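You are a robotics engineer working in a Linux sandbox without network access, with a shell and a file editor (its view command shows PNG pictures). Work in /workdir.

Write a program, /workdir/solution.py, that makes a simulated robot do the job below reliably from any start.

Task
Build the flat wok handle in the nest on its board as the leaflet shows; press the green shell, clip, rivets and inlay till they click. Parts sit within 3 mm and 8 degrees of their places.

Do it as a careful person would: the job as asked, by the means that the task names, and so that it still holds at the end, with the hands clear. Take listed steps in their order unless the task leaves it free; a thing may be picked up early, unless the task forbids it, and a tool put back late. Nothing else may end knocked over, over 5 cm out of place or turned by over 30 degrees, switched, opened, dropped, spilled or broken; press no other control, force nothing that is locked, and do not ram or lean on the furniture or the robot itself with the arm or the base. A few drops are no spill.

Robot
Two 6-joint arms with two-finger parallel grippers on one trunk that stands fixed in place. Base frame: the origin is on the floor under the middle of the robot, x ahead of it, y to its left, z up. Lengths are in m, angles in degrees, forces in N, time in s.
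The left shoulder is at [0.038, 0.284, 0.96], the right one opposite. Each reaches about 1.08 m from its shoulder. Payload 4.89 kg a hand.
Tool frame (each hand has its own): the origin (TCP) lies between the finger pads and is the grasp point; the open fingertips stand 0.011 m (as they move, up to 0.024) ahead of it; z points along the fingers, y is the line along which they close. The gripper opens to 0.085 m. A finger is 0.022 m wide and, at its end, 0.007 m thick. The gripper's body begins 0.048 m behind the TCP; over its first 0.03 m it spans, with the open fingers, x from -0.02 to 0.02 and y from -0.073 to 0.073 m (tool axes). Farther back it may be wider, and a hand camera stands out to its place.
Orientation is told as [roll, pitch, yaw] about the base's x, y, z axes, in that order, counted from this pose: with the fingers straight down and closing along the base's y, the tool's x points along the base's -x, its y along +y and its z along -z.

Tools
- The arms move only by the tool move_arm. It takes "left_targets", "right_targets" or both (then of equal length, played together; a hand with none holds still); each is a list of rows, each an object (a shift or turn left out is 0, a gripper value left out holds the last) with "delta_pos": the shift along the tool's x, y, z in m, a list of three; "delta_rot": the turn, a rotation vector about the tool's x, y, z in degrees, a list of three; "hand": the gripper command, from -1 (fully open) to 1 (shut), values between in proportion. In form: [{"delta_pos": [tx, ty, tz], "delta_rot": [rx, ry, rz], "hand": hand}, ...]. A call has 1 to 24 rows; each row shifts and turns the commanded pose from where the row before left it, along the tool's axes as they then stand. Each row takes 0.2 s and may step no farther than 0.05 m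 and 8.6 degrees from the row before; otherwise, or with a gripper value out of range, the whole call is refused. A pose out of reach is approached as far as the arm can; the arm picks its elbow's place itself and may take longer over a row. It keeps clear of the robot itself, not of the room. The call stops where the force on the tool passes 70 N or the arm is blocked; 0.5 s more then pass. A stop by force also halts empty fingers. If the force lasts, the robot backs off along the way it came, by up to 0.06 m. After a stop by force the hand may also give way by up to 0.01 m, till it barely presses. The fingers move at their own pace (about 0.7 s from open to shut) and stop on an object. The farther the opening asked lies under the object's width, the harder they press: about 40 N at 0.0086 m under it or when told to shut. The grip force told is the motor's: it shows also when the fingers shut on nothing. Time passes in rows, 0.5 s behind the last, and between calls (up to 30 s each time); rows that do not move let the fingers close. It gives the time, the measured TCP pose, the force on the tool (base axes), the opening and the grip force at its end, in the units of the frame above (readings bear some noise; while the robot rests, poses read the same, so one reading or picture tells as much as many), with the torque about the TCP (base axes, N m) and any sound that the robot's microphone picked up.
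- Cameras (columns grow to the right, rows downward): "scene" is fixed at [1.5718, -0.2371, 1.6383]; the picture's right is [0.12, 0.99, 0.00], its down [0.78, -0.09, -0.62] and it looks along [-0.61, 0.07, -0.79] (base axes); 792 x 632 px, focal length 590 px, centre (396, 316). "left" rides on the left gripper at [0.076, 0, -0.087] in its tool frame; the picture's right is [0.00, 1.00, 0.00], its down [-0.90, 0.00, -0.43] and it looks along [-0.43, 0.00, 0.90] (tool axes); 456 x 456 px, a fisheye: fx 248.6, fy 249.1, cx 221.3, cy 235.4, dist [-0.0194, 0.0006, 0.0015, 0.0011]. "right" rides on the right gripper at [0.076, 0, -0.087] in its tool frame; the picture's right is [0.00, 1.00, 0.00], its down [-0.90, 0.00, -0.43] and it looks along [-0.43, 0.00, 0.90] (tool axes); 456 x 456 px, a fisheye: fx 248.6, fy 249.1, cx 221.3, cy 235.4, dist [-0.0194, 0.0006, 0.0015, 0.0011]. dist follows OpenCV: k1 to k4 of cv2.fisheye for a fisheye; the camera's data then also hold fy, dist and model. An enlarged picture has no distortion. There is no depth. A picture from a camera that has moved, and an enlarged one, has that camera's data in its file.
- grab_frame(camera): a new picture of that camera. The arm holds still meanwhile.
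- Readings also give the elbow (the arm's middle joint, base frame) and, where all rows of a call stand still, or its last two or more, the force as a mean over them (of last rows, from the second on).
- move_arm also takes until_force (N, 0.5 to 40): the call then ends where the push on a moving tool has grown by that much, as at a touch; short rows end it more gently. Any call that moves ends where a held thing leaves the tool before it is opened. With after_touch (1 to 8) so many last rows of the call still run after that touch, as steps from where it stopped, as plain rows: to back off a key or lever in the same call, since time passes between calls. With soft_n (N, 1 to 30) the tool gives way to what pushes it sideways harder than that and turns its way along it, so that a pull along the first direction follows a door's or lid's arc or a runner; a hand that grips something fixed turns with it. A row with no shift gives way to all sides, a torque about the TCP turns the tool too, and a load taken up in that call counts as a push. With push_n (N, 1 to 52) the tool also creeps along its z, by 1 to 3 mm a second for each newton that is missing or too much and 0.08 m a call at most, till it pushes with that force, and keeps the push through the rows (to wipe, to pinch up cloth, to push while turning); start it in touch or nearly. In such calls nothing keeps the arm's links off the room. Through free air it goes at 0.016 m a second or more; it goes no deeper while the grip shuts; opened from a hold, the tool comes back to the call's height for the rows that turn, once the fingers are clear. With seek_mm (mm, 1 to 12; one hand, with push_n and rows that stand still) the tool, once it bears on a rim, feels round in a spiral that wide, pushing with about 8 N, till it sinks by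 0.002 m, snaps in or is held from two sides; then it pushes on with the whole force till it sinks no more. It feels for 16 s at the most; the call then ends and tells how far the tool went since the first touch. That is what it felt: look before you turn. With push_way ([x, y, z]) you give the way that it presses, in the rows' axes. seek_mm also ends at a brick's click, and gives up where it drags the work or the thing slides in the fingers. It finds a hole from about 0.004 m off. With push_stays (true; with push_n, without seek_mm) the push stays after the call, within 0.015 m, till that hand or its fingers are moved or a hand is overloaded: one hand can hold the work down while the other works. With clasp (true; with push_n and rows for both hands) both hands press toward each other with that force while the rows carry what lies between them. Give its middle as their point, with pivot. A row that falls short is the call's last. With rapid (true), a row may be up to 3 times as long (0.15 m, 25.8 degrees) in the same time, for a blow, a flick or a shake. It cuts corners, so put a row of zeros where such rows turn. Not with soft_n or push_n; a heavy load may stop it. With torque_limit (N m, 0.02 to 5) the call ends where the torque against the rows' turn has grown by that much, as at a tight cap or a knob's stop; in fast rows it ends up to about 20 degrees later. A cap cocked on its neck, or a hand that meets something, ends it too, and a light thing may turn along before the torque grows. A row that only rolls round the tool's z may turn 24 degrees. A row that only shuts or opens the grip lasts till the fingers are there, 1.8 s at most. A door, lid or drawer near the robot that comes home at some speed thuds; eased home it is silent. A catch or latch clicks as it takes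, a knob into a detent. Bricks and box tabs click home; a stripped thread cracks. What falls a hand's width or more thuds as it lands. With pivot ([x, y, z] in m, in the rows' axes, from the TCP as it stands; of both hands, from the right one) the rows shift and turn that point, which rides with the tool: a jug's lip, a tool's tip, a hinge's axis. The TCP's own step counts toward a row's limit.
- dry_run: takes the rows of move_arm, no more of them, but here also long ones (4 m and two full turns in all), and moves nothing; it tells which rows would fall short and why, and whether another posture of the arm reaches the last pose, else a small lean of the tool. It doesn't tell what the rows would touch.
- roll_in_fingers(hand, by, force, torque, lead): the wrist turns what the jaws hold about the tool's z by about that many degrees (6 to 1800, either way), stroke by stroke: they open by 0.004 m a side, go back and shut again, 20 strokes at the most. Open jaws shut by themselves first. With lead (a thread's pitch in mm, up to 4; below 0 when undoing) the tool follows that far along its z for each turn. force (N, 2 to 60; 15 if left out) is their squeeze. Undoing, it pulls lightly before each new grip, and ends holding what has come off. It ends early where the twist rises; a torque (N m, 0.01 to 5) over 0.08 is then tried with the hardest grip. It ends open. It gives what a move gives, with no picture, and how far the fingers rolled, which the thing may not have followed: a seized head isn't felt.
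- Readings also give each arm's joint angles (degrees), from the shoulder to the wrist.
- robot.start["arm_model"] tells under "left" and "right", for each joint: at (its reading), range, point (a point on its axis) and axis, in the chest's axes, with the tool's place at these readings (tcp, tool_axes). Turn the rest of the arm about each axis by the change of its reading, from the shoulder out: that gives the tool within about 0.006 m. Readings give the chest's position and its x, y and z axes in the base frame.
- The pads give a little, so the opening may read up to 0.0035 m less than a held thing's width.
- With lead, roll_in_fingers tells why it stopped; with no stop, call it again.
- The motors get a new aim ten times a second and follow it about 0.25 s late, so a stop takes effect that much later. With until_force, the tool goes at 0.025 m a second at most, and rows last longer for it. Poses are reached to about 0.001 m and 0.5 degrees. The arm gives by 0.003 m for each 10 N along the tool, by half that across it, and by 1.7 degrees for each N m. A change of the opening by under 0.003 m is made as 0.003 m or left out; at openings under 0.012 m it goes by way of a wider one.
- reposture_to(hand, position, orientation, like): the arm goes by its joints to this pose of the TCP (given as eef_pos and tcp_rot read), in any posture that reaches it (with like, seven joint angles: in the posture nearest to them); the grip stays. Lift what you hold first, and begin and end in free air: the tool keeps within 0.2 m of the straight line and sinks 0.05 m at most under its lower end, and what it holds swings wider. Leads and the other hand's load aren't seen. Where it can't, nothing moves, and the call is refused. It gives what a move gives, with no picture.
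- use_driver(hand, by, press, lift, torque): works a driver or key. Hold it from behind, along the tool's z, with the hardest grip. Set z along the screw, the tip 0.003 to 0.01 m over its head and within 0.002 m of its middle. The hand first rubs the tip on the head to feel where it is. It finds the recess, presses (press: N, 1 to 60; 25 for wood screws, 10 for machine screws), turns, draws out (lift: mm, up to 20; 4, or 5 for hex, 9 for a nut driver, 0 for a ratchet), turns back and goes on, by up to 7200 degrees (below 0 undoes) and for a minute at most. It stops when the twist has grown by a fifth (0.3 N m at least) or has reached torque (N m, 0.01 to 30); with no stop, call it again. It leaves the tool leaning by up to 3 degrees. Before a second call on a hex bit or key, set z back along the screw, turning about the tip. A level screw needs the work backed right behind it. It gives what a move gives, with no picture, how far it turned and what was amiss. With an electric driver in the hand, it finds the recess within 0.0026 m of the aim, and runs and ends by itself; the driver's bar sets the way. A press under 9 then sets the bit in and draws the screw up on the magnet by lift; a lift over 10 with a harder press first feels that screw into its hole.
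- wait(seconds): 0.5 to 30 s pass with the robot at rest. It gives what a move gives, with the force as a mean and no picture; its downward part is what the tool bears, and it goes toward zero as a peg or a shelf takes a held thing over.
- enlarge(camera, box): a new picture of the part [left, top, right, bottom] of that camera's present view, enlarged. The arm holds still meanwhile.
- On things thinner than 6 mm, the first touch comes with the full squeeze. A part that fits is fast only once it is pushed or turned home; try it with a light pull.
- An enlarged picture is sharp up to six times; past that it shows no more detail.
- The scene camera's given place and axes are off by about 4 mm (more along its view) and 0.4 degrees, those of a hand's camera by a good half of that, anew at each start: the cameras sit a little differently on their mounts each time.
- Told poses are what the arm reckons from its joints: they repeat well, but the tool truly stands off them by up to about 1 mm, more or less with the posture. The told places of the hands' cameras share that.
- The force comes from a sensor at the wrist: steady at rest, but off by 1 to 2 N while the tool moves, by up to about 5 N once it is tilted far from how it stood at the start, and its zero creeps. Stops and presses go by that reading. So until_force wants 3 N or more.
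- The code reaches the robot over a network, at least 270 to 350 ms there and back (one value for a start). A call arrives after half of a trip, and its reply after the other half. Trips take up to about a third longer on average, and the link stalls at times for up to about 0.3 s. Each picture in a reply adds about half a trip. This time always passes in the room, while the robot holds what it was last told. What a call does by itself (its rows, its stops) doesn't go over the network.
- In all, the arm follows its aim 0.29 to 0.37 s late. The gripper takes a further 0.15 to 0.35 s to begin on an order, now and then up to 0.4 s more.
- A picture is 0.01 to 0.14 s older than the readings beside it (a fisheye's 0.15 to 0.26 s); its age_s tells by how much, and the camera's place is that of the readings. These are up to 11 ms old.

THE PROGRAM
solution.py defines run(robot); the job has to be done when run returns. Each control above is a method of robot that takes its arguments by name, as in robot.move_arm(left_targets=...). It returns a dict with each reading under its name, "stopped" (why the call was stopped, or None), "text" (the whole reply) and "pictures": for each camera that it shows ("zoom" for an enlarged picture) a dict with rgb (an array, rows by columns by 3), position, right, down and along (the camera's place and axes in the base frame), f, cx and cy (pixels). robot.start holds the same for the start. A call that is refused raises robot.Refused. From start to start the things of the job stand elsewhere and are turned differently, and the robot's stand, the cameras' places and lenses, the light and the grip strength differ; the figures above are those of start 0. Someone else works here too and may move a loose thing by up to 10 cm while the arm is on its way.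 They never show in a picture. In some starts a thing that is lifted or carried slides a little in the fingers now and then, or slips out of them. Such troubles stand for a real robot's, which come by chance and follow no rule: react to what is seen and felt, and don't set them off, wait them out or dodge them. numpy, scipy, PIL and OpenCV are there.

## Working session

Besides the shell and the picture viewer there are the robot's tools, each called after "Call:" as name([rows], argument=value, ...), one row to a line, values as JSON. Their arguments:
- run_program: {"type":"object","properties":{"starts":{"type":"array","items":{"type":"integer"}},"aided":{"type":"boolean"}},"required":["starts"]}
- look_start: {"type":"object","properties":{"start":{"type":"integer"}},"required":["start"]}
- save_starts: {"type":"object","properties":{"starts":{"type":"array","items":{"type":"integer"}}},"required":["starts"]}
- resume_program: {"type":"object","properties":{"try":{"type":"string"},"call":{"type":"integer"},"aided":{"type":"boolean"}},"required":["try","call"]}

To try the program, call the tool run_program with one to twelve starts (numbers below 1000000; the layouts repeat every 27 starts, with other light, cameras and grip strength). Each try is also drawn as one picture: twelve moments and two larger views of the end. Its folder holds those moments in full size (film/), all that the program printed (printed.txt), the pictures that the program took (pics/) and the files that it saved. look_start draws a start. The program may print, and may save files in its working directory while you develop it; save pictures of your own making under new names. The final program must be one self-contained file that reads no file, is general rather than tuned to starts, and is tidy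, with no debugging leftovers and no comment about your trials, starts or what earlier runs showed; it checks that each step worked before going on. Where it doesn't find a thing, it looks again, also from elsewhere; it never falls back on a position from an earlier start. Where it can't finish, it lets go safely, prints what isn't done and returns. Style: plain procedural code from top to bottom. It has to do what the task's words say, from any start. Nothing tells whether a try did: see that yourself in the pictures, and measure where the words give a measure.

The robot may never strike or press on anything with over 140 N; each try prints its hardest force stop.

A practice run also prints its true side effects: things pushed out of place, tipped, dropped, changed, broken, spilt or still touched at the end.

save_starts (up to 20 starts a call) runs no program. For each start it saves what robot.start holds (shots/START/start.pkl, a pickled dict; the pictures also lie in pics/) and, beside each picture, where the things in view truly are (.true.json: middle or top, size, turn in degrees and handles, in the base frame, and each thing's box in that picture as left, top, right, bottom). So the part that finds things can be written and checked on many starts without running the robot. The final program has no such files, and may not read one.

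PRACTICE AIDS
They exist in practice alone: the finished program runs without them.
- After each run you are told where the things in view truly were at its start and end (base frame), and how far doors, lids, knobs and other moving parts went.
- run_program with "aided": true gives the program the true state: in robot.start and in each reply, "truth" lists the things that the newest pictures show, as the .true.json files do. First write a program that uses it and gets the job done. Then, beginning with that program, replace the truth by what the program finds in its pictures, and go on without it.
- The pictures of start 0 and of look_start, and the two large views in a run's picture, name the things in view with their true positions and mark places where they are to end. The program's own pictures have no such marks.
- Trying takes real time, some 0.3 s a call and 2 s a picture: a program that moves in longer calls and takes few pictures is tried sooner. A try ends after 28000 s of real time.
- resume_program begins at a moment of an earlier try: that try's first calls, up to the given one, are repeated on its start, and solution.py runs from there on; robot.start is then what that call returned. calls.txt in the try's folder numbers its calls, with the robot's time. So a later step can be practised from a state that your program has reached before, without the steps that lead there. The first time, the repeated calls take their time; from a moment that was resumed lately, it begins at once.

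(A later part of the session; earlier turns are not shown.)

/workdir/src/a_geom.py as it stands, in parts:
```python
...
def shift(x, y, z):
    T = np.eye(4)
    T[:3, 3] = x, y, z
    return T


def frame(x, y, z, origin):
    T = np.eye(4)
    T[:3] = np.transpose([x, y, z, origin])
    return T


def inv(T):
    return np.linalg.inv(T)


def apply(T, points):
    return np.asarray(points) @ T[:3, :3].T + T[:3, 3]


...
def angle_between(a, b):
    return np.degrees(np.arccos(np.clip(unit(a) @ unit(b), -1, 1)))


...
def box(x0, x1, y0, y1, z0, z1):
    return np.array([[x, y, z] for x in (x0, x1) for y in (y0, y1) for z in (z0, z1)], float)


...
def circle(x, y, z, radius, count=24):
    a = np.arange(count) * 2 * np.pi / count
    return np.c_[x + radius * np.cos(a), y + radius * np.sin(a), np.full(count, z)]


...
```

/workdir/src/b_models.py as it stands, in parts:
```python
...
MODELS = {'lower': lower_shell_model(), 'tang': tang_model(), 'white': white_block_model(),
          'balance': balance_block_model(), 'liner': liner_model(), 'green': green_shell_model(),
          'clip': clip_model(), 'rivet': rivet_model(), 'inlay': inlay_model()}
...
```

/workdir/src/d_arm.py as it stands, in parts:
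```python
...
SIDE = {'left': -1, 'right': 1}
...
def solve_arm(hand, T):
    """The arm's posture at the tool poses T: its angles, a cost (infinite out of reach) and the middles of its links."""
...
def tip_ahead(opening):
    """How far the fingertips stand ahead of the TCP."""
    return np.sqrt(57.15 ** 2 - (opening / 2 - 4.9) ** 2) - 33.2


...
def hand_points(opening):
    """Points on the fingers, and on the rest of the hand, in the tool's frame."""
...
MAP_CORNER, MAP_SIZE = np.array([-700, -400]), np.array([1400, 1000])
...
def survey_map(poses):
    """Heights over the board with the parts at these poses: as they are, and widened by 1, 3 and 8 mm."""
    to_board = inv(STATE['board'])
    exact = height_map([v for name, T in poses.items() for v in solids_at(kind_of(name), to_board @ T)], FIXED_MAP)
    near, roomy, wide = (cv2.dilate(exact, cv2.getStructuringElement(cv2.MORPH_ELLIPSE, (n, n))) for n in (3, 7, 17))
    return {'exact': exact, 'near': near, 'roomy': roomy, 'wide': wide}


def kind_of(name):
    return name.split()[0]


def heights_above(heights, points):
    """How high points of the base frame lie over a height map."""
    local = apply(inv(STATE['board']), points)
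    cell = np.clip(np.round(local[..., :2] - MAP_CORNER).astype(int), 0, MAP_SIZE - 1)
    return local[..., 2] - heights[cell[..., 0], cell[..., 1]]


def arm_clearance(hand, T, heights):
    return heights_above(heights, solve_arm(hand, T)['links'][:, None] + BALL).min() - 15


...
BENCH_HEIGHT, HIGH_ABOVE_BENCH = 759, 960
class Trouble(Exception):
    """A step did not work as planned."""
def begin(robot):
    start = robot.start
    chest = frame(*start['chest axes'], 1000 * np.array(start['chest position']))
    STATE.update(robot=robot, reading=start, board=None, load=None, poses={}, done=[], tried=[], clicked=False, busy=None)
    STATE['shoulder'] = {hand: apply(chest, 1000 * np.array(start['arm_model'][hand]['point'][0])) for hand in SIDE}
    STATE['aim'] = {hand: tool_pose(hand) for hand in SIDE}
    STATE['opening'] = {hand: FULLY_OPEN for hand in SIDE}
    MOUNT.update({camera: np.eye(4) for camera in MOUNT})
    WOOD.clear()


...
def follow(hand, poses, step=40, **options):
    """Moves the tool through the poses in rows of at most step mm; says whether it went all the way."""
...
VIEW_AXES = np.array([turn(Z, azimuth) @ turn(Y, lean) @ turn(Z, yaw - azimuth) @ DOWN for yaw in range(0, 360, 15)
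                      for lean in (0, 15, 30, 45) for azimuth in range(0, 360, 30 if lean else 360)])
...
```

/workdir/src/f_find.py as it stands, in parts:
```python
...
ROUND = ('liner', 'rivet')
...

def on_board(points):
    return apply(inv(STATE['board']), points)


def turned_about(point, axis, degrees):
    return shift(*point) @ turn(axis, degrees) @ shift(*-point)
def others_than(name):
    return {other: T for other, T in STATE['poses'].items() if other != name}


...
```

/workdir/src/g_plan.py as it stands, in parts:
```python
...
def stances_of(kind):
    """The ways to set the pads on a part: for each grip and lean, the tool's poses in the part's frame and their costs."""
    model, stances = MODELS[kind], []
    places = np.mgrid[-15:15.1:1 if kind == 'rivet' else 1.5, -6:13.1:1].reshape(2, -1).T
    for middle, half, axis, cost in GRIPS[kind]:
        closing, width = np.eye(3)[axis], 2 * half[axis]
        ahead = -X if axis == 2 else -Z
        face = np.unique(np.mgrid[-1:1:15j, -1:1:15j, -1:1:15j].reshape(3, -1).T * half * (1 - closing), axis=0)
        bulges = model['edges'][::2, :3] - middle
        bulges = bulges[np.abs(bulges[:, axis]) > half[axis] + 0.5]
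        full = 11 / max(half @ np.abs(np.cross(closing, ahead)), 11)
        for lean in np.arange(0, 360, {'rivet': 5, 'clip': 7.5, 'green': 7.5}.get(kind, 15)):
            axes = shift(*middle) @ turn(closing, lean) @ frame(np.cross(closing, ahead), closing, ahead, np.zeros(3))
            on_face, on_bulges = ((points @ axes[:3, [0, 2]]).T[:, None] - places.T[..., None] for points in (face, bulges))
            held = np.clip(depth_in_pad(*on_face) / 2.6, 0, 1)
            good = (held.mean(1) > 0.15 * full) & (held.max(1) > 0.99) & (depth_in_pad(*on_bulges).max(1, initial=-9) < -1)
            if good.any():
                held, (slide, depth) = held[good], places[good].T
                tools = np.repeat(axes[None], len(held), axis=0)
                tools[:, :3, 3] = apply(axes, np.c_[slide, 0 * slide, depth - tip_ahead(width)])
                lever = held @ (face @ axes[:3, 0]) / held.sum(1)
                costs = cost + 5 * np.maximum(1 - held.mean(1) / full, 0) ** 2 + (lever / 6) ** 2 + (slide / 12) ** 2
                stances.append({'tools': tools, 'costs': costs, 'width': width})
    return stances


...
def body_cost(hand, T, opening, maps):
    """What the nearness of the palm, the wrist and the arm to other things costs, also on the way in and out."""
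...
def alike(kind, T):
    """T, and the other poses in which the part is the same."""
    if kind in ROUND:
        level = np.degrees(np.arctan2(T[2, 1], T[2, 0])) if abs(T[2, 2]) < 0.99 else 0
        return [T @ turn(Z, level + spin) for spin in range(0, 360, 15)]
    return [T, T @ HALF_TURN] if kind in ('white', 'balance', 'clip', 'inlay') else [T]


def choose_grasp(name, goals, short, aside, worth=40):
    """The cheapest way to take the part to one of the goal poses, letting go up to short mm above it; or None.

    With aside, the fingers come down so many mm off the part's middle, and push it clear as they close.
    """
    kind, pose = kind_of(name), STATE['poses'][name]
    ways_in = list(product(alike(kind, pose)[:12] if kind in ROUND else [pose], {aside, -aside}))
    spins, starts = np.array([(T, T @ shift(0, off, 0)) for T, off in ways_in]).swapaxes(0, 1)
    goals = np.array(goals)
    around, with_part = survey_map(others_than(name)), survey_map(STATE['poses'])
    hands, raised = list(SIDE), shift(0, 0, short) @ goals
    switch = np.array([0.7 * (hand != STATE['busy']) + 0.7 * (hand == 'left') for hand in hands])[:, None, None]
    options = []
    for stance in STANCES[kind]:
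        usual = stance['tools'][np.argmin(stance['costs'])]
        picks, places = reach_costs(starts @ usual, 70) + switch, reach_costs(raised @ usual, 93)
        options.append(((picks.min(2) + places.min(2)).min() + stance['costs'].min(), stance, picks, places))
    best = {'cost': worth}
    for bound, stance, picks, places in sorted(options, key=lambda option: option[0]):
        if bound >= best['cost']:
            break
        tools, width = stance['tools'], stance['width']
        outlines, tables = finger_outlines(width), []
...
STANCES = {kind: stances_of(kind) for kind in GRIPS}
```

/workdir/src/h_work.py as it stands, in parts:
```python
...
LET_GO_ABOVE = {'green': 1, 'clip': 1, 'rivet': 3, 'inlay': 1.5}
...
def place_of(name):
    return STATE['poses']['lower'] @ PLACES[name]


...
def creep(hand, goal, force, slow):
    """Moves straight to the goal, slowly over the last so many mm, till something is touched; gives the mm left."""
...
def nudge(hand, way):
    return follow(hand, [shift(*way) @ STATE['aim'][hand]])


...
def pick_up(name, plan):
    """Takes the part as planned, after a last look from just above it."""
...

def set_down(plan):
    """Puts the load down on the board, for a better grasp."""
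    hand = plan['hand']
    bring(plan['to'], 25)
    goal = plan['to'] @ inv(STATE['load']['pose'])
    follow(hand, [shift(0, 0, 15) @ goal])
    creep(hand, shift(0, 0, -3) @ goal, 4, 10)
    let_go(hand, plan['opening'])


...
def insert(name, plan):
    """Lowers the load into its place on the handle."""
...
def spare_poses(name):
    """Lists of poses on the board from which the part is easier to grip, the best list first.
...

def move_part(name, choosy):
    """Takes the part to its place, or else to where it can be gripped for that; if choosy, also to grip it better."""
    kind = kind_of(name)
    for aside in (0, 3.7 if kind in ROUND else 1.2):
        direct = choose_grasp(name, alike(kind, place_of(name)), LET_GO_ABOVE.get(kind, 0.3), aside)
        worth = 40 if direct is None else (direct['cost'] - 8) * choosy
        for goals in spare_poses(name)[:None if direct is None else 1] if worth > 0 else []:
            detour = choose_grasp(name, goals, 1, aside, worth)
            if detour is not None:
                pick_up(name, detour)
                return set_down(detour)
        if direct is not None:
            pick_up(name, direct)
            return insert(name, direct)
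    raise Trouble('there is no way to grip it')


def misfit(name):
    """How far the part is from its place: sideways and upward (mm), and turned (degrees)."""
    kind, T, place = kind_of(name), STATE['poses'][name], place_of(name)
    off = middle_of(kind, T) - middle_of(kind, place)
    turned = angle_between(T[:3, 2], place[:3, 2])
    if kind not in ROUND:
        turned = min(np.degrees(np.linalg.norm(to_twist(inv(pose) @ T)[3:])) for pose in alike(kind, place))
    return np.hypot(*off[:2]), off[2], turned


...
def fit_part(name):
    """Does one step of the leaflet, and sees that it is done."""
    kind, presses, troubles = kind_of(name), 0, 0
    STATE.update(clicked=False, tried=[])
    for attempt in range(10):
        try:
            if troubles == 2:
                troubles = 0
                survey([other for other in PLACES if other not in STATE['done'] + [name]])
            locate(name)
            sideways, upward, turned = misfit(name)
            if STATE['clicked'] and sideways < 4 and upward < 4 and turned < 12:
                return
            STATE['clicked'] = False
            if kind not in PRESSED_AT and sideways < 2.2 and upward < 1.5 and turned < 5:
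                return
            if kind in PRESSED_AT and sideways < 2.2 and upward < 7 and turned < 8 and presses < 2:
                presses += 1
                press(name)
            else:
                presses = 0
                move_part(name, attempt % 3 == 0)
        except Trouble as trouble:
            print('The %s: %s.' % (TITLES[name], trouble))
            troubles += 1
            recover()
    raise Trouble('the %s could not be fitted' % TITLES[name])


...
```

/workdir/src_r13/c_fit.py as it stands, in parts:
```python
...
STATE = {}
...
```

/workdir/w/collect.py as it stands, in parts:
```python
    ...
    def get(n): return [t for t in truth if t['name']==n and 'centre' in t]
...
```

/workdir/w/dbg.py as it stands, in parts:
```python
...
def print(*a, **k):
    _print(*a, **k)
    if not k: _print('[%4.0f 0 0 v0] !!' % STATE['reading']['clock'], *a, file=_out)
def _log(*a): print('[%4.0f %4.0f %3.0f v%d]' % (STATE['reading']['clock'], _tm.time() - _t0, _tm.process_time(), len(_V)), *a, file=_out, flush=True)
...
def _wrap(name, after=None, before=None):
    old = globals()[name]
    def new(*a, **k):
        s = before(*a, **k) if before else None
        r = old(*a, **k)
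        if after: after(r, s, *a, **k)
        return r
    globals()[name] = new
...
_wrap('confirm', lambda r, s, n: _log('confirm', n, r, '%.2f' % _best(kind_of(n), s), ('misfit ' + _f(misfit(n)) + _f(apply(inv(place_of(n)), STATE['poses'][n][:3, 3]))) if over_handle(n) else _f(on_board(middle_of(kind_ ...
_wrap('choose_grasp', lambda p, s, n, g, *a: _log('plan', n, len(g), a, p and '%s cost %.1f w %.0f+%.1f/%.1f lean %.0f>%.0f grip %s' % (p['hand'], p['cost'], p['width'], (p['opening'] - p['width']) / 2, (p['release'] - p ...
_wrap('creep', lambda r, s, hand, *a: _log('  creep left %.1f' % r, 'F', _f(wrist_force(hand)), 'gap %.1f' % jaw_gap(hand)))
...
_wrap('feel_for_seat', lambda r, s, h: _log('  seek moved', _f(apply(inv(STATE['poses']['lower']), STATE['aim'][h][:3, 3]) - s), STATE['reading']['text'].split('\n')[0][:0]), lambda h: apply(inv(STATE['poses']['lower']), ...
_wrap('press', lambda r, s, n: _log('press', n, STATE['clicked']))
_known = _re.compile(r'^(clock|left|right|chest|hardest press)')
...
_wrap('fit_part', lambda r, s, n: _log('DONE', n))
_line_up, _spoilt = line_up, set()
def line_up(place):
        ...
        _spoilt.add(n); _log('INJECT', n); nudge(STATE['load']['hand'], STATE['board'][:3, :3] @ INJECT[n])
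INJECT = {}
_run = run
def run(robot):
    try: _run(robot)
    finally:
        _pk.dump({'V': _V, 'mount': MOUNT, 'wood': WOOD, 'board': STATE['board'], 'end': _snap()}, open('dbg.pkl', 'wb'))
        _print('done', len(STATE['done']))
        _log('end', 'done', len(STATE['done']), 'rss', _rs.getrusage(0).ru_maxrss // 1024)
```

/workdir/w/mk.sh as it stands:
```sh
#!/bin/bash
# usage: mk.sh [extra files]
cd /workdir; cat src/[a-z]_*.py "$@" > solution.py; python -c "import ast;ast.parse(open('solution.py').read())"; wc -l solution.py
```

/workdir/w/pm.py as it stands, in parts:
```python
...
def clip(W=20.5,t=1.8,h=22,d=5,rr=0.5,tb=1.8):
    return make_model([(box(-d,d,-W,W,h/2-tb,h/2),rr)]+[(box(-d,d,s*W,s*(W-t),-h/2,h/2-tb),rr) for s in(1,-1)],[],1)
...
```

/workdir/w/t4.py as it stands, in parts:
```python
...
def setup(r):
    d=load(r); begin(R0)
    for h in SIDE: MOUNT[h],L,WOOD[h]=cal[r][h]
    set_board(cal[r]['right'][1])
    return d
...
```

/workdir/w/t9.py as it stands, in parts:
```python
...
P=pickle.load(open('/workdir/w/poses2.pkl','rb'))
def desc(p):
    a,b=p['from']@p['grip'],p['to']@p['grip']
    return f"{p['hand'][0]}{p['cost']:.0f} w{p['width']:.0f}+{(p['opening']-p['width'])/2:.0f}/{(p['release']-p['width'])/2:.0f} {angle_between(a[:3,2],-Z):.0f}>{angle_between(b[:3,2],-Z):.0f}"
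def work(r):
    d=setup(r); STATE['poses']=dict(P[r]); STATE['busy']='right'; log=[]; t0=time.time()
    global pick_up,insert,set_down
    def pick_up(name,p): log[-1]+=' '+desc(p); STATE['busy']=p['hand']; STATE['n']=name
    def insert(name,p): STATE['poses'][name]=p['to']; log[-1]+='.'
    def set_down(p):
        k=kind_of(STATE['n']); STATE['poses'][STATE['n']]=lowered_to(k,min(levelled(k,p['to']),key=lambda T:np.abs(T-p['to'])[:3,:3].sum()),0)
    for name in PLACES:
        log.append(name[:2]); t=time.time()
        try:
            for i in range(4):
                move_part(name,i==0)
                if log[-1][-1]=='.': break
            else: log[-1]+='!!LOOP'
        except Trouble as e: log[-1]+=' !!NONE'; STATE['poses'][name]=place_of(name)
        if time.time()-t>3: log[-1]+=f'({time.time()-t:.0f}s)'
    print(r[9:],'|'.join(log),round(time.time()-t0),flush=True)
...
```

```bash
cd /workdir && cat > w/ed.py <<'E'
def sub(f,a,b,n=1):
    s=open('/workdir/src/'+f).read(); assert s.count(a)>=1,(f,a); open('/workdir/src/'+f,'w').write(s.replace(a,b) if n==0 else s.replace(a,b,n))
def rep(f,start,end,new):
    s=open('/workdir/src/'+f).read(); a=s.index(start); b=s.index(end,a) if end else len(s); open('/workdir/src/'+f,'w').write(s[:a]+new+s[b:])
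E
python - <<'E'
exec(open('w/ed.py').read())
rep('h_work.py','def move_part','def misfit','''def move_part(name, choosy):
    """Takes the part to its place, or else to where it can be gripped for that; if choosy, also to grip it better."""
    kind, best, least = kind_of(name), None, 60
    aims = [(0, alike(kind, place_of(name)), LET_GO_ABOVE.get(kind, 0.3), insert)]
    aims += [((8 if choosy else 20) + 7 * i, goals, 1, set_down) for i, goals in enumerate(spare_poses(name))]
    for (toll, goals, short, finish), aside in product(aims, (0, 3.7 if kind in ROUND else 1.2)):
        toll += 6 * (aside > 0)
        plan = choose_grasp(name, goals, short, aside, min(least - toll, 35)) if toll < least else None
        if plan is not None:
            best, least = (plan, finish), plan['cost'] + toll
    if best is None:
        raise Trouble('there is no way to grip it')
    plan, finish = best
    pick_up(name, plan)
    finish(name, plan)


''')
sub('h_work.py','def set_down(plan):','def set_down(name, plan):')
sub('g_plan.py','aside, worth=40):','aside, worth):')
sub('g_plan.py','letting go up to short mm above it; or None.\n\n    With aside','letting go up to short mm above it.\n\n    None if there is no way that costs less than worth. With aside')
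s=open('w/t9.py').read().replace("def set_down(p)","def set_down(name,p)").replace("""{p['cost']:.0f} w""","""{p['cost']:.0f}{'A'*bool(abs(p['aside'][1,3])>.1)} w"""); open('w/t9.py','w').write(s)
E
python w/t9.py 2>&1 | sed -E 's/w[0-9]+\+7.7 //g; s/\|in.*\.//; s/ 0>0//g; s/ ta.*\|gr/ gr/' | cut -c1-200
```

```text
27 gr r2 7>8.|cl r10 56>23.|ri r9 w12+2/7 14>12 r4 7>60.(11s)|ri r3 1>27 r4 7>60.(3s) 19
9 gr l12 30>30.|cl r2 r1 r1 r1!!LOOP(11s)|ri r2 19>7 r4 7>60.(6s)|ri r1 24>2 r4 7>60.(6s) 27
28 gr r4 22>23.|cl r1 r13 60>30.(4s)|ri r1 19>7 r4 7>60.(6s)|ri r1 4>22 r4 7>60.(5s) 20
38 gr r2 15>15.|cl r13 60>30.|ri r1 4>22 r4 7>60.(6s)|ri r2 w12+4/7 19>7 r4 7>60.(7s) 19
43 gr l5 22>23.|cl r12 67>23.|ri r2 19>7 r4 7>60.(6s)|ri r1 19>7 r4 7>60.(5s) 16
47 gr r1.|cl r4 16>8 r13 60>30.|ri r1 1>27 r4 7>60.(5s)|ri r5 57>10 r1 4>22 r4 7>60.(12s) 24
52 gr r1.|cl r11 67>23.|ri r1 4>22 r4 7>60.(7s)|ri r1 1>27 r4 7>60.(5s) 17
31 gr r1.|cl r1 r13 60>30.(4s)|ri r1 4>22 r4 7>60.(5s)|ri r4 7>60. 14
32 gr r6 38>38 r1.|cl r1 r14 60>30.(4s)|ri r1 19>7 r4 7>60.(6s)|ri r2 6>32 r4 7>60.(4s) 18
33 gr r2 8>8.|cl r1 r13 60>30.(5s)|ri l2 4>22 r5 7>60.(7s)|ri r2 6>32 r4 7>60.(5s) 21
34 gr r5 30>30.|cl l3 7>8 r14 60>30.(4s)|ri r1 19>7 r4 7>60.(6s)|ri r1 14>12 r4 7>60.(6s) 18
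35 gr r1.|cl r1 r13 60>30.(3s)|ri r5 w12+4/7 2>3 r4 7>60.(11s)|ri r1 4>22 r4 7>60.(8s) 26
29 gr r2 7>8.|cl r1 r13 60>30.(3s)|ri r1 4>22 r4 7>60.(5s)|ri l16A w15+4/7 23>45 l1 4>22 r5 7>60.(92s) 103
40 gr r3 15>15.|cl r9 62>15.|ri r1 4>22 r4 7>60.(9s)|ri r14A w7+3/7 32>3 r4 7>60.(24s) 40
42 gr r2.|cl r1 r13 60>30.(8s)|ri r4 7>60.|ri r1 4>22 r4 7>60.(8s) 24
45 gr r2 8>8.|cl r3 r14 60>30.(5s)|ri r2 19>7 r4 7>60.(6s)|ri r2 w12+4/7 4>22 r4 7>60.(9s) 26
49 gr r2 15>15.|cl r3 16>15 r13 60>30.(5s)|ri r3 w12+4/7 2>3 r4 7>60.(13s)|ri r1 4>22 r4 7>60.(9s) 31
37 gr r2 8>8.|cl r2 r13 60>30.(6s)|ri !!NONE(126s)|ri r4 7>60. 139
51 gr r1.|cl r3 r13 60>30.(6s)|ri r1 4>22 r4 7>60.(8s)|ri r1 4>22 r4 7>60.(8s) 26
```

```bash
cd /workdir && python - <<'E'
exec(open('w/ed.py').read())
sub('g_plan.py',"'costs': costs, 'width': width})","'costs': costs, 'width': width, 'across': axis == 1 and cost == 0})")
sub('g_plan.py',"    for stance in STANCES[kind]:\n","    for stance in [stance for stance in STANCES[kind] if stance['across'] or not aside]:\n")
sub('h_work.py',"kind_of(name), None, 60","kind_of(name), None, 28 if choosy else 60")
sub('h_work.py',"""        raise Trouble('there is no way to grip it')
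""","""        return drag(name)
""")
sub('h_work.py',"def move_part",'''def drag(name):
    """Draws a part that cannot be gripped to where it has more room, with the shut fingertips on its top."""
    kind, maps = kind_of(name), survey_map(others_than(name))
    points = apply(STATE['poses'][name], MODELS[kind]['edges'][:, :3])
    top, bottom = points[points[:, 2] > points[:, 2].max() - 1].mean(0), on_board(points)[:, 2].min()
    room = cv2.distanceTransform(np.uint8((maps['exact'] < bottom + 2) & (maps['exact'] > -20)), cv2.DIST_L2, 3)
    gains = [(min(map_at(room, points + 5 * way).min(), 4) + min(map_at(room, points + 14 * way).min(), 12)
              - 0.1 * np.linalg.norm(on_board(top + 14 * way)[:2]), way) for way in circle(0, 0, 0, 1)]
    way = max(gains, key=lambda gain: gain[0])[1]
    start, stroke = (top - 4 * way, 16 * way) if kind in ROUND else (top, 25 * way)
    tools, tip = VIEW_AXES.copy(), box(-11, 11, -6.5, 6.5, tip_ahead(0), tip_ahead(0))
    for tool in tools:
        corners = apply(tool, tip)
        tool[:3, 3] = start - corners[corners[:, 2] < corners[:, 2].min() + 1].mean(0)
    own = (angle_between(tools[:, :3, 2], -Z) / 15) ** 2 + 3 * (tools[:, :3, 1] @ way) ** 2
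    costs = np.array([solve_arm(hand, tools)['cost'] + own + (hand != STATE['busy']) for hand in SIDE])
    for h, i in zip(*np.unravel_index(np.argsort(costs, None)[:np.isfinite(costs).sum()], costs.shape)):
        hand, ends = list(SIDE)[h], (tools[i], shift(*stroke) @ tools[i])
        if all(heights_above(maps['near'], apply(T, hand_points(0)[0])).min() > 0.8 and body_cost(hand, T, 0, maps) < 9 for T in ends):
            break
    else:
        raise Trouble('there is no way to grip it')
    set_opening(hand, 0)
    travel(hand, shift(0, 0, 14) @ tools[i])
    creep(hand, shift(0, 0, -2) @ tools[i], 3, 10)
    follow(hand, [shift(*stroke) @ STATE['aim'][hand]], 2, push_n=4)
    STATE['aim'][hand] = tool_pose(hand)
    STATE['poses'][name] = shift(*stroke * (0.5 if kind in ROUND else 1)) @ STATE['poses'][name]
    nudge(hand, 30 * Z)


def move_part''')
rep('d_arm.py','def heights_above','def arm_clearance','''def map_at(table, points):
    """What a map of the bench holds at points of the base frame."""
    cell = np.clip(np.round(on_board(points)[..., :2] - MAP_CORNER).astype(int), 0, MAP_SIZE - 1)
    return table[cell[..., 0], cell[..., 1]]


def heights_above(heights, points):
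    return points[..., 2] - BENCH_HEIGHT - map_at(heights, points)


''')
sub('f_find.py','''def on_board(points):
    return apply(inv(STATE['board']), points)


''','')
sub('d_arm.py','def map_at','''def on_board(points):
    return apply(inv(STATE['board']), points)


def map_at''')
s=open('w/t9.py').read().replace("    global pick_up,insert,set_down\n","""    global pick_up,insert,set_down,set_opening,travel,creep,follow,nudge,tool_pose
    set_opening=creep=follow=nudge=lambda *a,**k:0
    tool_pose=lambda h: np.eye(4)
    def travel(h,T): log[-1]+=f' DRAG{h[0]} {on_board(T[:3,3]).round()} {angle_between(T[:3,2],-Z):.0f}'
""").replace("move_part(name,i==0)","move_part(name,i%3==0)").replace("range(4)","range(5)"); open('w/t9.py','w').write(s)
E
python w/t9.py 29 40 37 27 9 2>&1 | sed -E 's/w[0-9]+\+7.7 //g; s/\|in.*\.//; s/ 0>0//g; s/ ta.*\|gr/ gr/' | cut -c1-250
cat > w/t11.py <<'E'
exec(open('/workdir/w/t9.py').read().split('\ndef work')[0])
for r in RUNS:
  if r[9:] in ('29','40','37','27'):
    setup(r)
    for n in ('rivet 1','rivet 2'): T=inv(STATE['board'])@P[r][n]; print(r,T[:3,3],T[:3,2])
E
python w/t11.py
```

```text
27 gr r2 7>8.|cl r10 56>23.|ri r9 w12+2/7 14>12 r4 7>60.(14s)|ri r3 1>27 r4 7>60.(4s) 24
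9 gr l12 30>30.|cl r2 r1 r1 r1 r1!!LOOP(17s)|ri r2 19>7 r4 7>60.(7s)|ri r1 24>2 r4 7>60.(7s) 38
29 gr r2 7>8.|cl r1 r13 60>30.(3s)|ri r1 4>22 r4 7>60.(6s)|ri DRAGr [-257.   60.   42.] 0 r10 w12+2/7 15>8 r4 7>60.(59s) 73
37 gr r2 8>8.|cl r2 r13 60>30.(4s)|ri DRAGr [-189.   96.   50.] 15 l12 19>7 r5 7>60.(54s)|ri r4 7>60. 64
40 gr r3 15>15.|cl r9 62>15.|ri r1 4>22 r4 7>60.(6s)|ri DRAGr [124. 104.  52.] 30 r11A w12+2/7 18>37 r4 7>60.(28s) 39
009_start27 [ 17.15 -85.81   6.39] [-0.52  0.85 -0.07]
009_start27 [159.29  19.92   6.37] [ 0.7   0.71 -0.07]
010_start29 [179.98  14.94   6.37] [ 0.19 -0.98 -0.07]
010_start29 [-261.53   59.66   -3.49] [ 0.46 -0.8   0.39]
010_start37 [-182.63   92.87    6.39] [-0.92  0.39 -0.07]
010_start37 [-186.9    94.89    5.54] [ 0.79 -0.47  0.39]
010_start40 [-230.88  -94.96    6.36] [-0.88  0.47 -0.07]
010_start40 [120.54 104.57   6.38] [ 0.77 -0.64 -0.07]
```

```bash
cd /workdir && python - <<'E'
exec(open('w/ed.py').read())
rep('h_work.py','def move_part','def misfit','''def move_part(name, limit):
    """Takes the part to its place, or else to where it can be gripped well for that, by a way that costs under the limit."""
    kind, best = kind_of(name), None
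    aims = [(-1, alike(kind, place_of(name)), LET_GO_ABOVE.get(kind, 0.3))]
    aims += [(rank, goals, 1) for rank, goals in enumerate(spare_poses(name))]
    for (rank, goals, short), aside in product(aims, (0, 3.7 if kind in ROUND else 1.2)):
        toll = (8 + 4 * rank + 15 * (rank >= STATE['detour']) if rank >= 0 else 0) + 6 * (aside > 0)
        plan = choose_grasp(name, goals, short, aside, min(limit - toll, 35)) if toll < limit else None
        if plan is not None:
            best, limit = dict(plan, rank=rank), plan['cost'] + toll
    if best is None:
        return drag(name)
    pick_up(name, best)
    if best['rank'] < 0:
        return insert(name, best)
    set_down(best)
    STATE['detour'] = best['rank']


''')
sub('h_work.py','def set_down(name, plan):','def set_down(plan):')
sub('h_work.py',"move_part(name, attempt % 3 == 0)","move_part(name, 32 if attempt % 3 < 2 else 60)")
sub('h_work.py',"STATE.update(clicked=False, tried=[])","STATE.update(clicked=False, tried=[], detour=np.inf)")
sub('d_arm.py',"tried=[], clicked=False","clicked=False")
s=open('w/t9.py').read().replace("def set_down(name,p)","def set_down(p)").replace("move_part(name,i%3==0)","move_part(name,32 if i%3<2 else 60)").replace("t=time.time()\n        try","t=time.time(); STATE.update(tried=[],detour=np.inf)\n        try"); open('w/t9.py','w').write(s)
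s=open('w/dbg.py').read().replace("_log('plan', n, len(g), a, p and","p and _log('plan', n, len(g), a[1], p and").replace("_wrap('press',","_wrap('drag', lambda r, s, n: _log('DRAG', n))\n_wrap('press',").replace("INJECT = {}","INJECT = {'rivet 2': [2, 2, 0], 'clip': [0, 2, 0], 'white': [2.5, 0, 0]} if int(R_ID) % 2 else {}").replace("_line_up, _spoilt","import os as _os\nR_ID = ''.join(c for c in _os.getcwd().split('start')[-1] if c.isdigit()) or 0\n_line_up, _spoilt"); open('w/dbg.py','w').write(s)
E
python w/t9.py 29 40 9 31 32 2>&1 | sed -E 's/w[0-9]+\+7.7 //g; s/\|in.*\.//; s/ 0>0//g; s/ ta.*\|gr/ gr/' | cut -c1-250; head -3 runs/013_start29/printed.txt | cut -c1-200; grep -n "getcwd\|open(" w/collect.py | head -3; ls runs/010_start29
```

```text
9 gr l12 30>30.|cl r2 r12 60>30 r2.(8s)|ri r1 19>7 r4 7>60.(8s)|ri r1 19>7 r4 7>60.(5s) 27
31 gr r1.|cl r1 r13 60>30.(4s)|ri r1 4>22 r4 7>60.(5s)|ri r4 7>60. 15
32 gr r6 38>38 r1.|cl r1 r14 60>30.(4s)|ri r1 19>7 r4 7>60.(7s)|ri r2 6>32 r4 7>60.(4s) 19
40 gr r3 15>15.|cl r9 62>15.|ri r1 4>22 r4 7>60.(6s)|ri r7 16>4 r1 4>22 r4 7>60.(18s) 28
29 gr r2 7>8.|cl r1 r13 60>30.(5s)|ri r1 4>22 r4 7>60.(8s)|ri DRAGr [-257.   60.   42.] 0 r10 w12+2/7 15>8 r4 7>60.(78s) 95
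[  34  157  12 v6] mount left (-4.1 -1.2 5.4)(0.0 -0.2 0.0) shell (803.3 -143.7 759.0) score 0.53
[  58  261  15 v10] mount right (0.0 -1.2 1.2)(-0.2 0.1 0.1) shell (803.2 -145.1 759.8) score 0.47
[  68  382  42 v22] survey {'lower': '(125.0 -45.0 0.0)', 'inlay': '(-175.0 -69.6 11.4)', 'green': '(194.7 61.7 0.0)', 'liner': '(-116.7 -40.6 9.7)', 'rivet 1': '(-261.3 60.1 -3.4)', 'rivet 2': '(180.
54:    pickle.dump({'out':out,'log':log,'B':B,'truth':tr,'end':robot.wait(seconds=0.5)['truth']},open('data.pkl','wb'))
calls.txt
data.pkl
film
film.png
pics
printed.txt
solution.py
```

```bash
cd /workdir && python - <<'E'
s=open('w/dbg.py').read()
a=s.index('import os as _os'); b=s.index('_line_up, _spoilt')
s=s[:a]+s[b:]
s=s.replace(" if int(R_ID) % 2 else {}","").replace("    try: _run(robot)","    if int(robot.start['right_eef_pos'][0] * 1e4 + .5) % 2: INJECT.clear()\n    try: _run(robot)")
open('w/dbg.py','w').write(s)
E
w/mk.sh w/dbg.py; python -m pyflakes solution.py 2>/dev/null | head; python -c "
import time;t=time.time();exec(open('/workdir/solution.py').read());print(time.time()-t)" ; rm -f log.txt; free -m | head -2
```

```text
1840 solution.py
3.179877281188965
               total        used        free      shared  buff/cache   available
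Mem:            3984         378        3383          13         446        3606
Traceback (most recent call last):
  File "<string>", line 2, in <module>
    import time;t=time.time();exec(open('/workdir/solution.py').read());print(time.time()-t)
                                                                        ~~~~~^^^^^^^^^^^^^^^
  File "<string>", line 1784, in print
KeyError: 'reading'
```

Call:
run_program(starts=[63,59,56,67,74,79,65,57,58])

```text
start 63: the program ran to its end; ended at 766 s after 366 calls; force stops 0; side effects: none; picture: runs/015_start63/film.png
truly, at the start (base frame, m): bracket tang middle [0.78, 0.075, 0.772], turned 145.0 degrees; white heat block middle [0.605, 0.057, 0.762], turned 48.0 degrees; balance block middle [0.846, -0.065, 0.766], turned -172.0 degrees; brass hole liner middle [0.728, 0.022, 0.769], turned 141.0 degrees; green upper shell middle [0.969, -0.13, 0.767], turned -61.0 degrees; steel neck clip middle [0.714, 0.12, 0.764], turned 7.0 degrees; black push rivet middle [0.663, 0.092, 0.765], turned 120.0 degrees; black push rivet middle [0.78, -0.108, 0.765], turned -175.0 degrees; red grip inlay middle [0.679, 0.014, 0.771], turned -45.0 degrees; wok handle middle [0.779, 0.412, 0.759], turned -39.0 degrees
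truly, at the end (base frame, m): bracket tang middle [0.865, -0.135, 0.776], turned -44.0 degrees; white heat block middle [0.874, -0.144, 0.772], turned -44.0 degrees; balance block middle [0.916, -0.185, 0.77], turned 135.0 degrees; brass hole liner middle [0.957, -0.226, 0.773], turned 110.0 degrees; green upper shell middle [0.911, -0.18, 0.776], turned -45.0 degrees; steel neck clip middle [0.857, -0.125, 0.774], turned 136.0 degrees; black push rivet middle [0.866, -0.135, 0.782], turned 129.0 degrees; black push rivet middle [0.884, -0.153, 0.782], turned 138.0 degrees; red grip inlay middle [0.92, -0.189, 0.786], turned -45.0 degrees
truly, parts that move: tie rod end cap slides from 0 (shut) to 80 (open) mm: -0 at the start, -0 to -0 on the way, -0 at the end
done 9

start 59: the program ran to its end; ended at 778 s after 378 calls; force stops 0; side effects: none; picture: runs/015_start59/film.png
truly, at the start (base frame, m): bracket tang middle [0.72, -0.001, 0.772], turned 31.0 degrees; white heat block middle [0.559, 0.019, 0.761], turned -113.0 degrees; balance block middle [0.617, 0.063, 0.765], turned 162.0 degrees; brass hole liner middle [0.907, -0.075, 0.769], turned -46.0 degrees; green upper shell middle [0.994, -0.208, 0.767], turned 125.0 degrees; steel neck clip middle [0.834, -0.079, 0.764], turned -77.0 degrees; black push rivet middle [0.896, -0.044, 0.765], turned 46.0 degrees; black push rivet middle [0.737, -0.142, 0.765], turned 82.0 degrees; red grip inlay middle [0.643, -0.021, 0.771], turned -45.0 degrees; black lower shell middle [0.873, -0.215, 0.766], turned -45.0 degrees; handle parts board middle [0.817, -0.095, 0.759], turned -45.0 degrees; wok handle middle [0.744, 0.377, 0.759], turned -39.0 degrees
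truly, at the end (base frame, m): bracket tang middle [0.829, -0.17, 0.776], turned -44.0 degrees; white heat block middle [0.839, -0.179, 0.772], turned -44.0 degrees; balance block middle [0.881, -0.22, 0.77], turned 135.0 degrees; brass hole liner middle [0.922, -0.261, 0.773], turned -148.0 degrees; green upper shell middle [0.875, -0.215, 0.776], turned -45.0 degrees; steel neck clip middle [0.82, -0.16, 0.774], turned -45.0 degrees; black push rivet middle [0.83, -0.169, 0.782], turned 98.0 degrees; black push rivet middle [0.848, -0.188, 0.782], turned 104.0 degrees; red grip inlay middle [0.884, -0.224, 0.786], turned 134.0 degrees
truly, parts that move: tie rod end cap slides from 0 (shut) to 80 (open) mm: -0 at the start, -0 to -0 on the way, -0 at the end
The white heat block: the right hand was stopped on its way.
done 9

start 56: the program ran to its end; ended at 860 s after 385 calls; force stops 0; side effects: none; picture: runs/015_start56/film.png
truly, at the start (base frame, m): bracket tang middle [0.817, -0.021, 0.772], turned 84.0 degrees; white heat block middle [0.61, 0.125, 0.765], turned 176.0 degrees; balance block middle [0.612, -0.059, 0.762], turned -37.0 degrees; brass hole liner middle [0.634, 0.029, 0.769], turned 91.0 degrees; green upper shell middle [0.926, -0.118, 0.767], turned -48.0 degrees; steel neck clip middle [0.687, 0.113, 0.764], turned -126.0 degrees; black push rivet middle [0.884, -0.141, 0.765], turned 170.0 degrees; black push rivet middle [0.603, 0.203, 0.755], turned 176.0 degrees; red grip inlay middle [0.573, 0.05, 0.771], turned -45.0 degrees; black lower shell middle [0.803, -0.145, 0.766], turned -45.0 degrees; handle parts board middle [0.746, -0.024, 0.759], turned -45.0 degrees; wok handle middle [0.673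, 0.447, 0.759], turned -39.0 degrees; speckled wok middle [0.876, 0.308, 0.794], turned -29.0 degrees; screwdriver middle [0.858, 0.332, 0.773], turned 51.0 degrees
truly, at the end (base frame, m): bracket tang middle [0.759, -0.1, 0.776], turned -45.0 degrees; white heat block middle [0.768, -0.109, 0.772], turned 135.0 degrees; balance block middle [0.809, -0.149, 0.77], turned -45.0 degrees; brass hole liner middle [0.85, -0.191, 0.773], turned 41.0 degrees; green upper shell middle [0.804, -0.145, 0.776], turned -45.0 degrees; steel neck clip middle [0.749, -0.09, 0.774], turned 135.0 degrees; black push rivet middle [0.759, -0.099, 0.782], turned 164.0 degrees; black push rivet middle [0.777, -0.118, 0.782], turned -18.0 degrees; red grip inlay middle [0.813, -0.154, 0.786], turned -45.0 degrees; wok handle middle [0.673, 0.447, 0.759], turned -39.0 degrees; ring-handled wok middle [0.635, 0.658, 0.825], turned -23.0 degrees; speckled riveted wok middle [0.651, 0.648, 0.806], turned -21.0 degrees
truly, parts that move: tie rod end cap slides from 0 (shut) to 80 (open) mm: -0 at the start, -0 to -0 on the way, -0 at the end
done 9

start 67: the program ran to its end; ended at 850 s after 390 calls; force stops 0; side effects: none; picture: runs/015_start67/film.png
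truly, at the start (base frame, m): bracket tang middle [0.799, -0.06, 0.772], turned -172.0 degrees; white heat block middle [0.68, 0.045, 0.765], turned 58.0 degrees; balance block middle [0.786, 0.036, 0.766], turned 78.0 degrees; brass hole liner middle [0.892, -0.048, 0.769], turned -28.0 degrees; green upper shell middle [0.953, -0.185, 0.767], turned 123.0 degrees; steel neck clip middle [0.629, 0.077, 0.762], turned 117.0 degrees; black push rivet middle [0.586, 0.001, 0.765], turned 107.0 degrees; black push rivet middle [0.975, -0.106, 0.765], turned -85.0 degrees; red grip inlay middle [0.643, -0.021, 0.771], turned -45.0 degrees; black lower shell middle [0.873, -0.215, 0.766], turned -45.0 degrees; wok handle middle [0.744, 0.377, 0.759], turned -39.0 degrees; handle parts board middle [0.817, -0.095, 0.759], turned -45.0 degrees
truly, at the end (base frame, m): bracket tang middle [0.833, -0.173, 0.776], turned -45.0 degrees; white heat block middle [0.842, -0.181, 0.772], turned -45.0 degrees; balance block middle [0.883, -0.221, 0.77], turned -45.0 degrees; brass hole liner middle [0.925, -0.263, 0.773], turned -49.0 degrees; green upper shell middle [0.878, -0.217, 0.776], turned -45.0 degrees; steel neck clip middle [0.824, -0.163, 0.774], turned 135.0 degrees; black push rivet middle [0.833, -0.172, 0.782], turned -155.0 degrees; black push rivet middle [0.851, -0.19, 0.782], turned 113.0 degrees; red grip inlay middle [0.887, -0.226, 0.786], turned 135.0 degrees
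truly, parts that move: tie rod end cap slides from 0 (shut) to 80 (open) mm: -0 at the start, -0 to -0 on the way, -0 at the end
done 9

start 74: the program ran to its end; ended at 803 s after 375 calls; force stops 0; side effects: none; picture: runs/015_start74/film.png
truly, at the start (base frame, m): bracket tang middle [0.734, 0.036, 0.772], turned -36.0 degrees; white heat block middle [0.626, 0.117, 0.765], turned -45.0 degrees; balance block middle [0.558, 0.076, 0.766], turned 97.0 degrees; brass hole liner middle [0.575, 0.154, 0.769], turned 154.0 degrees; green upper shell middle [0.855, -0.145, 0.767], turned 138.0 degrees; steel neck clip middle [0.878, -0.062, 0.76], turned 85.0 degrees; black push rivet middle [0.838, -0.002, 0.758], turned 120.0 degrees; black push rivet middle [0.664, -0.165, 0.765], turned -16.0 degrees; red grip inlay middle [0.537, 0.014, 0.771], turned -45.0 degrees; speckled wok middle [0.841, 0.273, 0.794], turned -29.0 degrees; wok handle middle [0.638, 0.412, 0.759], turned -39.0 degrees; screwdriver middle [0.823, 0.297, 0.773], turned 51.0 degrees; black lower shell middle [0.767, -0.18, 0.766], turned -45.0 degrees; handle parts board middle [0.711, -0.06, 0.759], turned -45.0 degrees; patterned rag middle [0.921, 0.112, 0.752], its own corners [[0.883, 0.055, 0.755], [0.863, 0.085, 0.753], [0.957, 0.167, 0.753], [0.978, 0.137, 0.755]], 41% lying open; ring-handled wok middle [0.6, 0.623, 0.825], turned -23.0 degrees
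truly, at the end (base frame, m): bracket tang middle [0.725, -0.134, 0.776], turned -44.0 degrees; white heat block middle [0.734, -0.142, 0.772], turned -44.0 degrees; balance block middle [0.776, -0.182, 0.77], turned -45.0 degrees; brass hole liner middle [0.817, -0.224, 0.773], turned 34.0 degrees; green upper shell middle [0.77, -0.178, 0.776], turned -44.0 degrees; steel neck clip middle [0.715, -0.124, 0.774], turned -45.0 degrees; black push rivet middle [0.743, -0.151, 0.782], turned -86.0 degrees; black push rivet middle [0.724, -0.133, 0.782], turned -118.0 degrees; red grip inlay middle [0.779, -0.187, 0.786], turned -44.0 degrees; ring-handled wok middle [0.6, 0.623, 0.825], turned -23.0 degrees; wok handle middle [0.638, 0.412, 0.759], turned -39.0 degrees; speckled riveted wok middle [0.616, 0.613, 0.806], turned -21.0 degrees
truly, parts that move: tie rod end cap slides from 0 (shut) to 80 (open) mm: -0 at the start, -0 to -0 on the way, -0 at the end
The second rivet: it is no longer where it was seen.
The second rivet: it is no longer where it was seen.
done 9

start 79: the program ran to its end; ended at 728 s after 364 calls; force stops 0; side effects: none; picture: runs/015_start79/film.png
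truly, at the start (base frame, m): bracket tang middle [0.714, 0.099, 0.772], turned -45.0 degrees; white heat block middle [0.651, -0.079, 0.765], turned -144.0 degrees; balance block middle [0.609, 0.11, 0.766], turned 169.0 degrees; brass hole liner middle [0.479, 0.06, 0.757], turned 138.0 degrees; green upper shell middle [0.81, -0.039, 0.767], turned 149.0 degrees; steel neck clip middle [0.582, 0.009, 0.764], turned -136.0 degrees; black push rivet middle [0.782, 0.076, 0.765], turned 72.0 degrees; black push rivet middle [0.527, 0.146, 0.765], turned 127.0 degrees; red grip inlay middle [0.537, 0.085, 0.771], turned -45.0 degrees; wok handle middle [0.638, 0.483, 0.759], turned -39.0 degrees; speckled wok middle [0.841, 0.343, 0.794], turned -29.0 degrees; screwdriver middle [0.823, 0.368, 0.773], turned 51.0 degrees; black lower shell middle [0.767, -0.109, 0.766], turned -45.0 degrees; patterned rag middle [0.921, 0.183, 0.752], its own corners [[0.883, 0.126, 0.755], [0.863, 0.155, 0.753], [0.957, 0.237, 0.753], [0.978, 0.208, 0.755]], 41% lying open; handle parts board middle [0.711, 0.011, 0.759], turned -45.0 degrees; ring-handled wok middle [0.6, 0.694, 0.825], turned -23.0 degrees
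truly, at the end (base frame, m): bracket tang middle [0.727, -0.063, 0.776], turned -42.0 degrees; white heat block middle [0.736, -0.072, 0.772], turned 136.0 degrees; balance block middle [0.777, -0.112, 0.77], turned 135.0 degrees; brass hole liner middle [0.82, -0.153, 0.773], turned 31.0 degrees; green upper shell middle [0.772, -0.107, 0.776], turned -44.0 degrees; steel neck clip middle [0.717, -0.053, 0.774], turned 135.0 degrees; black push rivet middle [0.745, -0.08, 0.782], turned 97.0 degrees; black push rivet middle [0.727, -0.062, 0.782], turned -88.0 degrees; red grip inlay middle [0.782, -0.116, 0.786], turned -44.0 degrees; wok handle middle [0.638, 0.483, 0.759], turned -39.0 degrees; ring-handled wok middle [0.6, 0.694, 0.825], turned -23.0 degrees; speckled riveted wok middle [0.616, 0.683, 0.806], turned -21.0 degrees
truly, parts that move: tie rod end cap slides from 0 (shut) to 80 (open) mm: -0 at the start, -0 to -0 on the way, -0 at the end
The bracket tang: it is no longer where it was seen.
done 9

start 65: the program ran to its end; ended at 755 s after 352 calls; force stops 0; side effects: none; picture: runs/015_start65/film.png
truly, at the start (base frame, m): bracket tang middle [0.757, -0.279, 0.767], turned -45.0 degrees; white heat block middle [0.703, -0.124, 0.765], turned -30.0 degrees; balance block middle [0.6, 0.038, 0.766], turned 1.0 degrees; brass hole liner middle [0.851, -0.06, 0.769], turned -178.0 degrees; green upper shell middle [0.967, -0.194, 0.767], turned 53.0 degrees; steel neck clip middle [0.781, -0.146, 0.764], turned 131.0 degrees; black push rivet middle [0.668, -0.158, 0.765], turned -127.0 degrees; black push rivet middle [0.669, 0.108, 0.765], turned 132.0 degrees; red grip inlay middle [0.608, -0.056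, 0.771], turned -45.0 degrees; screw middle [0.771, 0.262, 0.818], turned 61.0 degrees; black lower shell middle [0.838, -0.251, 0.766], turned -45.0 degrees; screw middle [0.785, 0.273, 0.806], turned 70.0 degrees
truly, at the end (base frame, m): bracket tang middle [0.793, -0.206, 0.776], turned -44.0 degrees; white heat block middle [0.802, -0.215, 0.772], turned -44.0 degrees; balance block middle [0.843, -0.256, 0.77], turned -45.0 degrees; brass hole liner middle [0.886, -0.296, 0.773], turned 151.0 degrees; green upper shell middle [0.839, -0.25, 0.776], turned -45.0 degrees; steel neck clip middle [0.784, -0.196, 0.774], turned -45.0 degrees; black push rivet middle [0.812, -0.223, 0.782], turned 155.0 degrees; black push rivet middle [0.793, -0.205, 0.782], turned -51.0 degrees; red grip inlay middle [0.848, -0.259, 0.786], turned 135.0 degrees; ring-handled wok middle [0.671, 0.552, 0.825], turned -23.0 degrees; speckled riveted wok middle [0.686, 0.542, 0.806], turned -21.0 degrees; wok handle middle [0.708, 0.341, 0.759], turned -39.0 degrees
truly, parts that move: tie rod end cap slides from 0 (shut) to 80 (open) mm: -0 at the start, -0 to -0 on the way, -0 at the end
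done 9

start 57: the program ran to its end; ended at 683 s after 322 calls; force stops 0; side effects: none; picture: runs/015_start57/film.png
truly, at the start (base frame, m): bracket tang middle [0.785, 0.099, 0.772], turned -45.0 degrees; white heat block middle [0.699, 0.159, 0.765], turned 96.0 degrees; balance block middle [0.646, -0.016, 0.765], turned 176.0 degrees; brass hole liner middle [0.66, 0.085, 0.769], turned 9.0 degrees; green upper shell middle [0.912, -0.035, 0.767], turned -45.0 degrees; steel neck clip middle [0.639, 0.14, 0.764], turned -144.0 degrees; black push rivet middle [0.718, -0.1, 0.755], turned 143.0 degrees; black push rivet middle [0.834, 0.069, 0.765], turned 123.0 degrees; red grip inlay middle [0.608, 0.085, 0.771], turned -45.0 degrees; black lower shell middle [0.838, -0.109, 0.766], turned -45.0 degrees; handle parts board middle [0.781, 0.011, 0.759], turned -45.0 degrees
truly, at the end (base frame, m): bracket tang middle [0.794, -0.064, 0.776], turned -45.0 degrees; white heat block middle [0.802, -0.073, 0.772], turned -45.0 degrees; balance block middle [0.844, -0.114, 0.77], turned 135.0 degrees; brass hole liner middle [0.885, -0.156, 0.773], turned -82.0 degrees; green upper shell middle [0.839, -0.109, 0.776], turned -46.0 degrees; steel neck clip middle [0.785, -0.054, 0.774], turned -46.0 degrees; black push rivet middle [0.794, -0.063, 0.782], turned -91.0 degrees; black push rivet middle [0.812, -0.082, 0.782], turned 123.0 degrees; red grip inlay middle [0.848, -0.119, 0.786], turned 134.0 degrees; wok handle middle [0.708, 0.483, 0.759], turned -39.0 degrees
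truly, parts that move: tie rod end cap slides from 0 (shut) to 80 (open) mm: -0 at the start, -0 to -0 on the way, -0 at the end
done 9

start 58: the program ran to its end; ended at 1098 s after 555 calls; force stops 0; side effects: none; picture: runs/015_start58/film.png
truly, at the start (base frame, m): bracket tang middle [0.75, 0.063, 0.772], turned -45.0 degrees; white heat block middle [0.626, -0.049, 0.765], turned 71.0 degrees; balance block middle [0.92, -0.025, 0.763], turned 3.0 degrees; brass hole liner middle [0.738, 0.135, 0.769], turned -86.0 degrees; green upper shell middle [0.877, -0.071, 0.767], turned -45.0 degrees; steel neck clip middle [0.588, 0.098, 0.764], turned 78.0 degrees; black push rivet middle [0.702, 0.103, 0.765], turned -142.0 degrees; black push rivet middle [0.499, 0.165, 0.755], turned -94.0 degrees; red grip inlay middle [0.573, 0.049, 0.771], turned -45.0 degrees; wok handle middle [0.673, 0.447, 0.759], turned -39.0 degrees; handle parts board middle [0.746, -0.025, 0.759], turned -45.0 degrees; black lower shell middle [0.803, -0.145, 0.766], turned -45.0 degrees; speckled wok middle [0.876, 0.308, 0.794], turned -29.0 degrees
truly, at the end (base frame, m): bracket tang middle [0.758, -0.098, 0.776], turned -44.0 degrees; white heat block middle [0.767, -0.107, 0.772], turned -44.0 degrees; balance block middle [0.808, -0.147, 0.77], turned -45.0 degrees; brass hole liner middle [0.85, -0.189, 0.773], turned 171.0 degrees; green upper shell middle [0.802, -0.143, 0.776], turned -45.0 degrees; steel neck clip middle [0.748, -0.088, 0.774], turned 139.0 degrees; black push rivet middle [0.776, -0.116, 0.782], turned 171.0 degrees; black push rivet middle [0.757, -0.097, 0.782], turned 149.0 degrees; red grip inlay middle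 [0.823, -0.163, 0.787], turned -45.0 degrees; wok handle middle [0.673, 0.447, 0.759], turned -39.0 degrees; ring-handled wok middle [0.636, 0.658, 0.825], turned -23.0 degrees; speckled riveted wok middle [0.651, 0.648, 0.806], turned -21.0 degrees
truly, parts that move: tie rod end cap slides from 0 (shut) to 80 (open) mm: -0 at the start, -0 to -0 on the way, -0 at the end
The second rivet: it does not go into its place.
The second rivet: it does not go into its place.
Stopped: the red grip inlay could not be fitted. Not done: red grip inlay.
done 8
```

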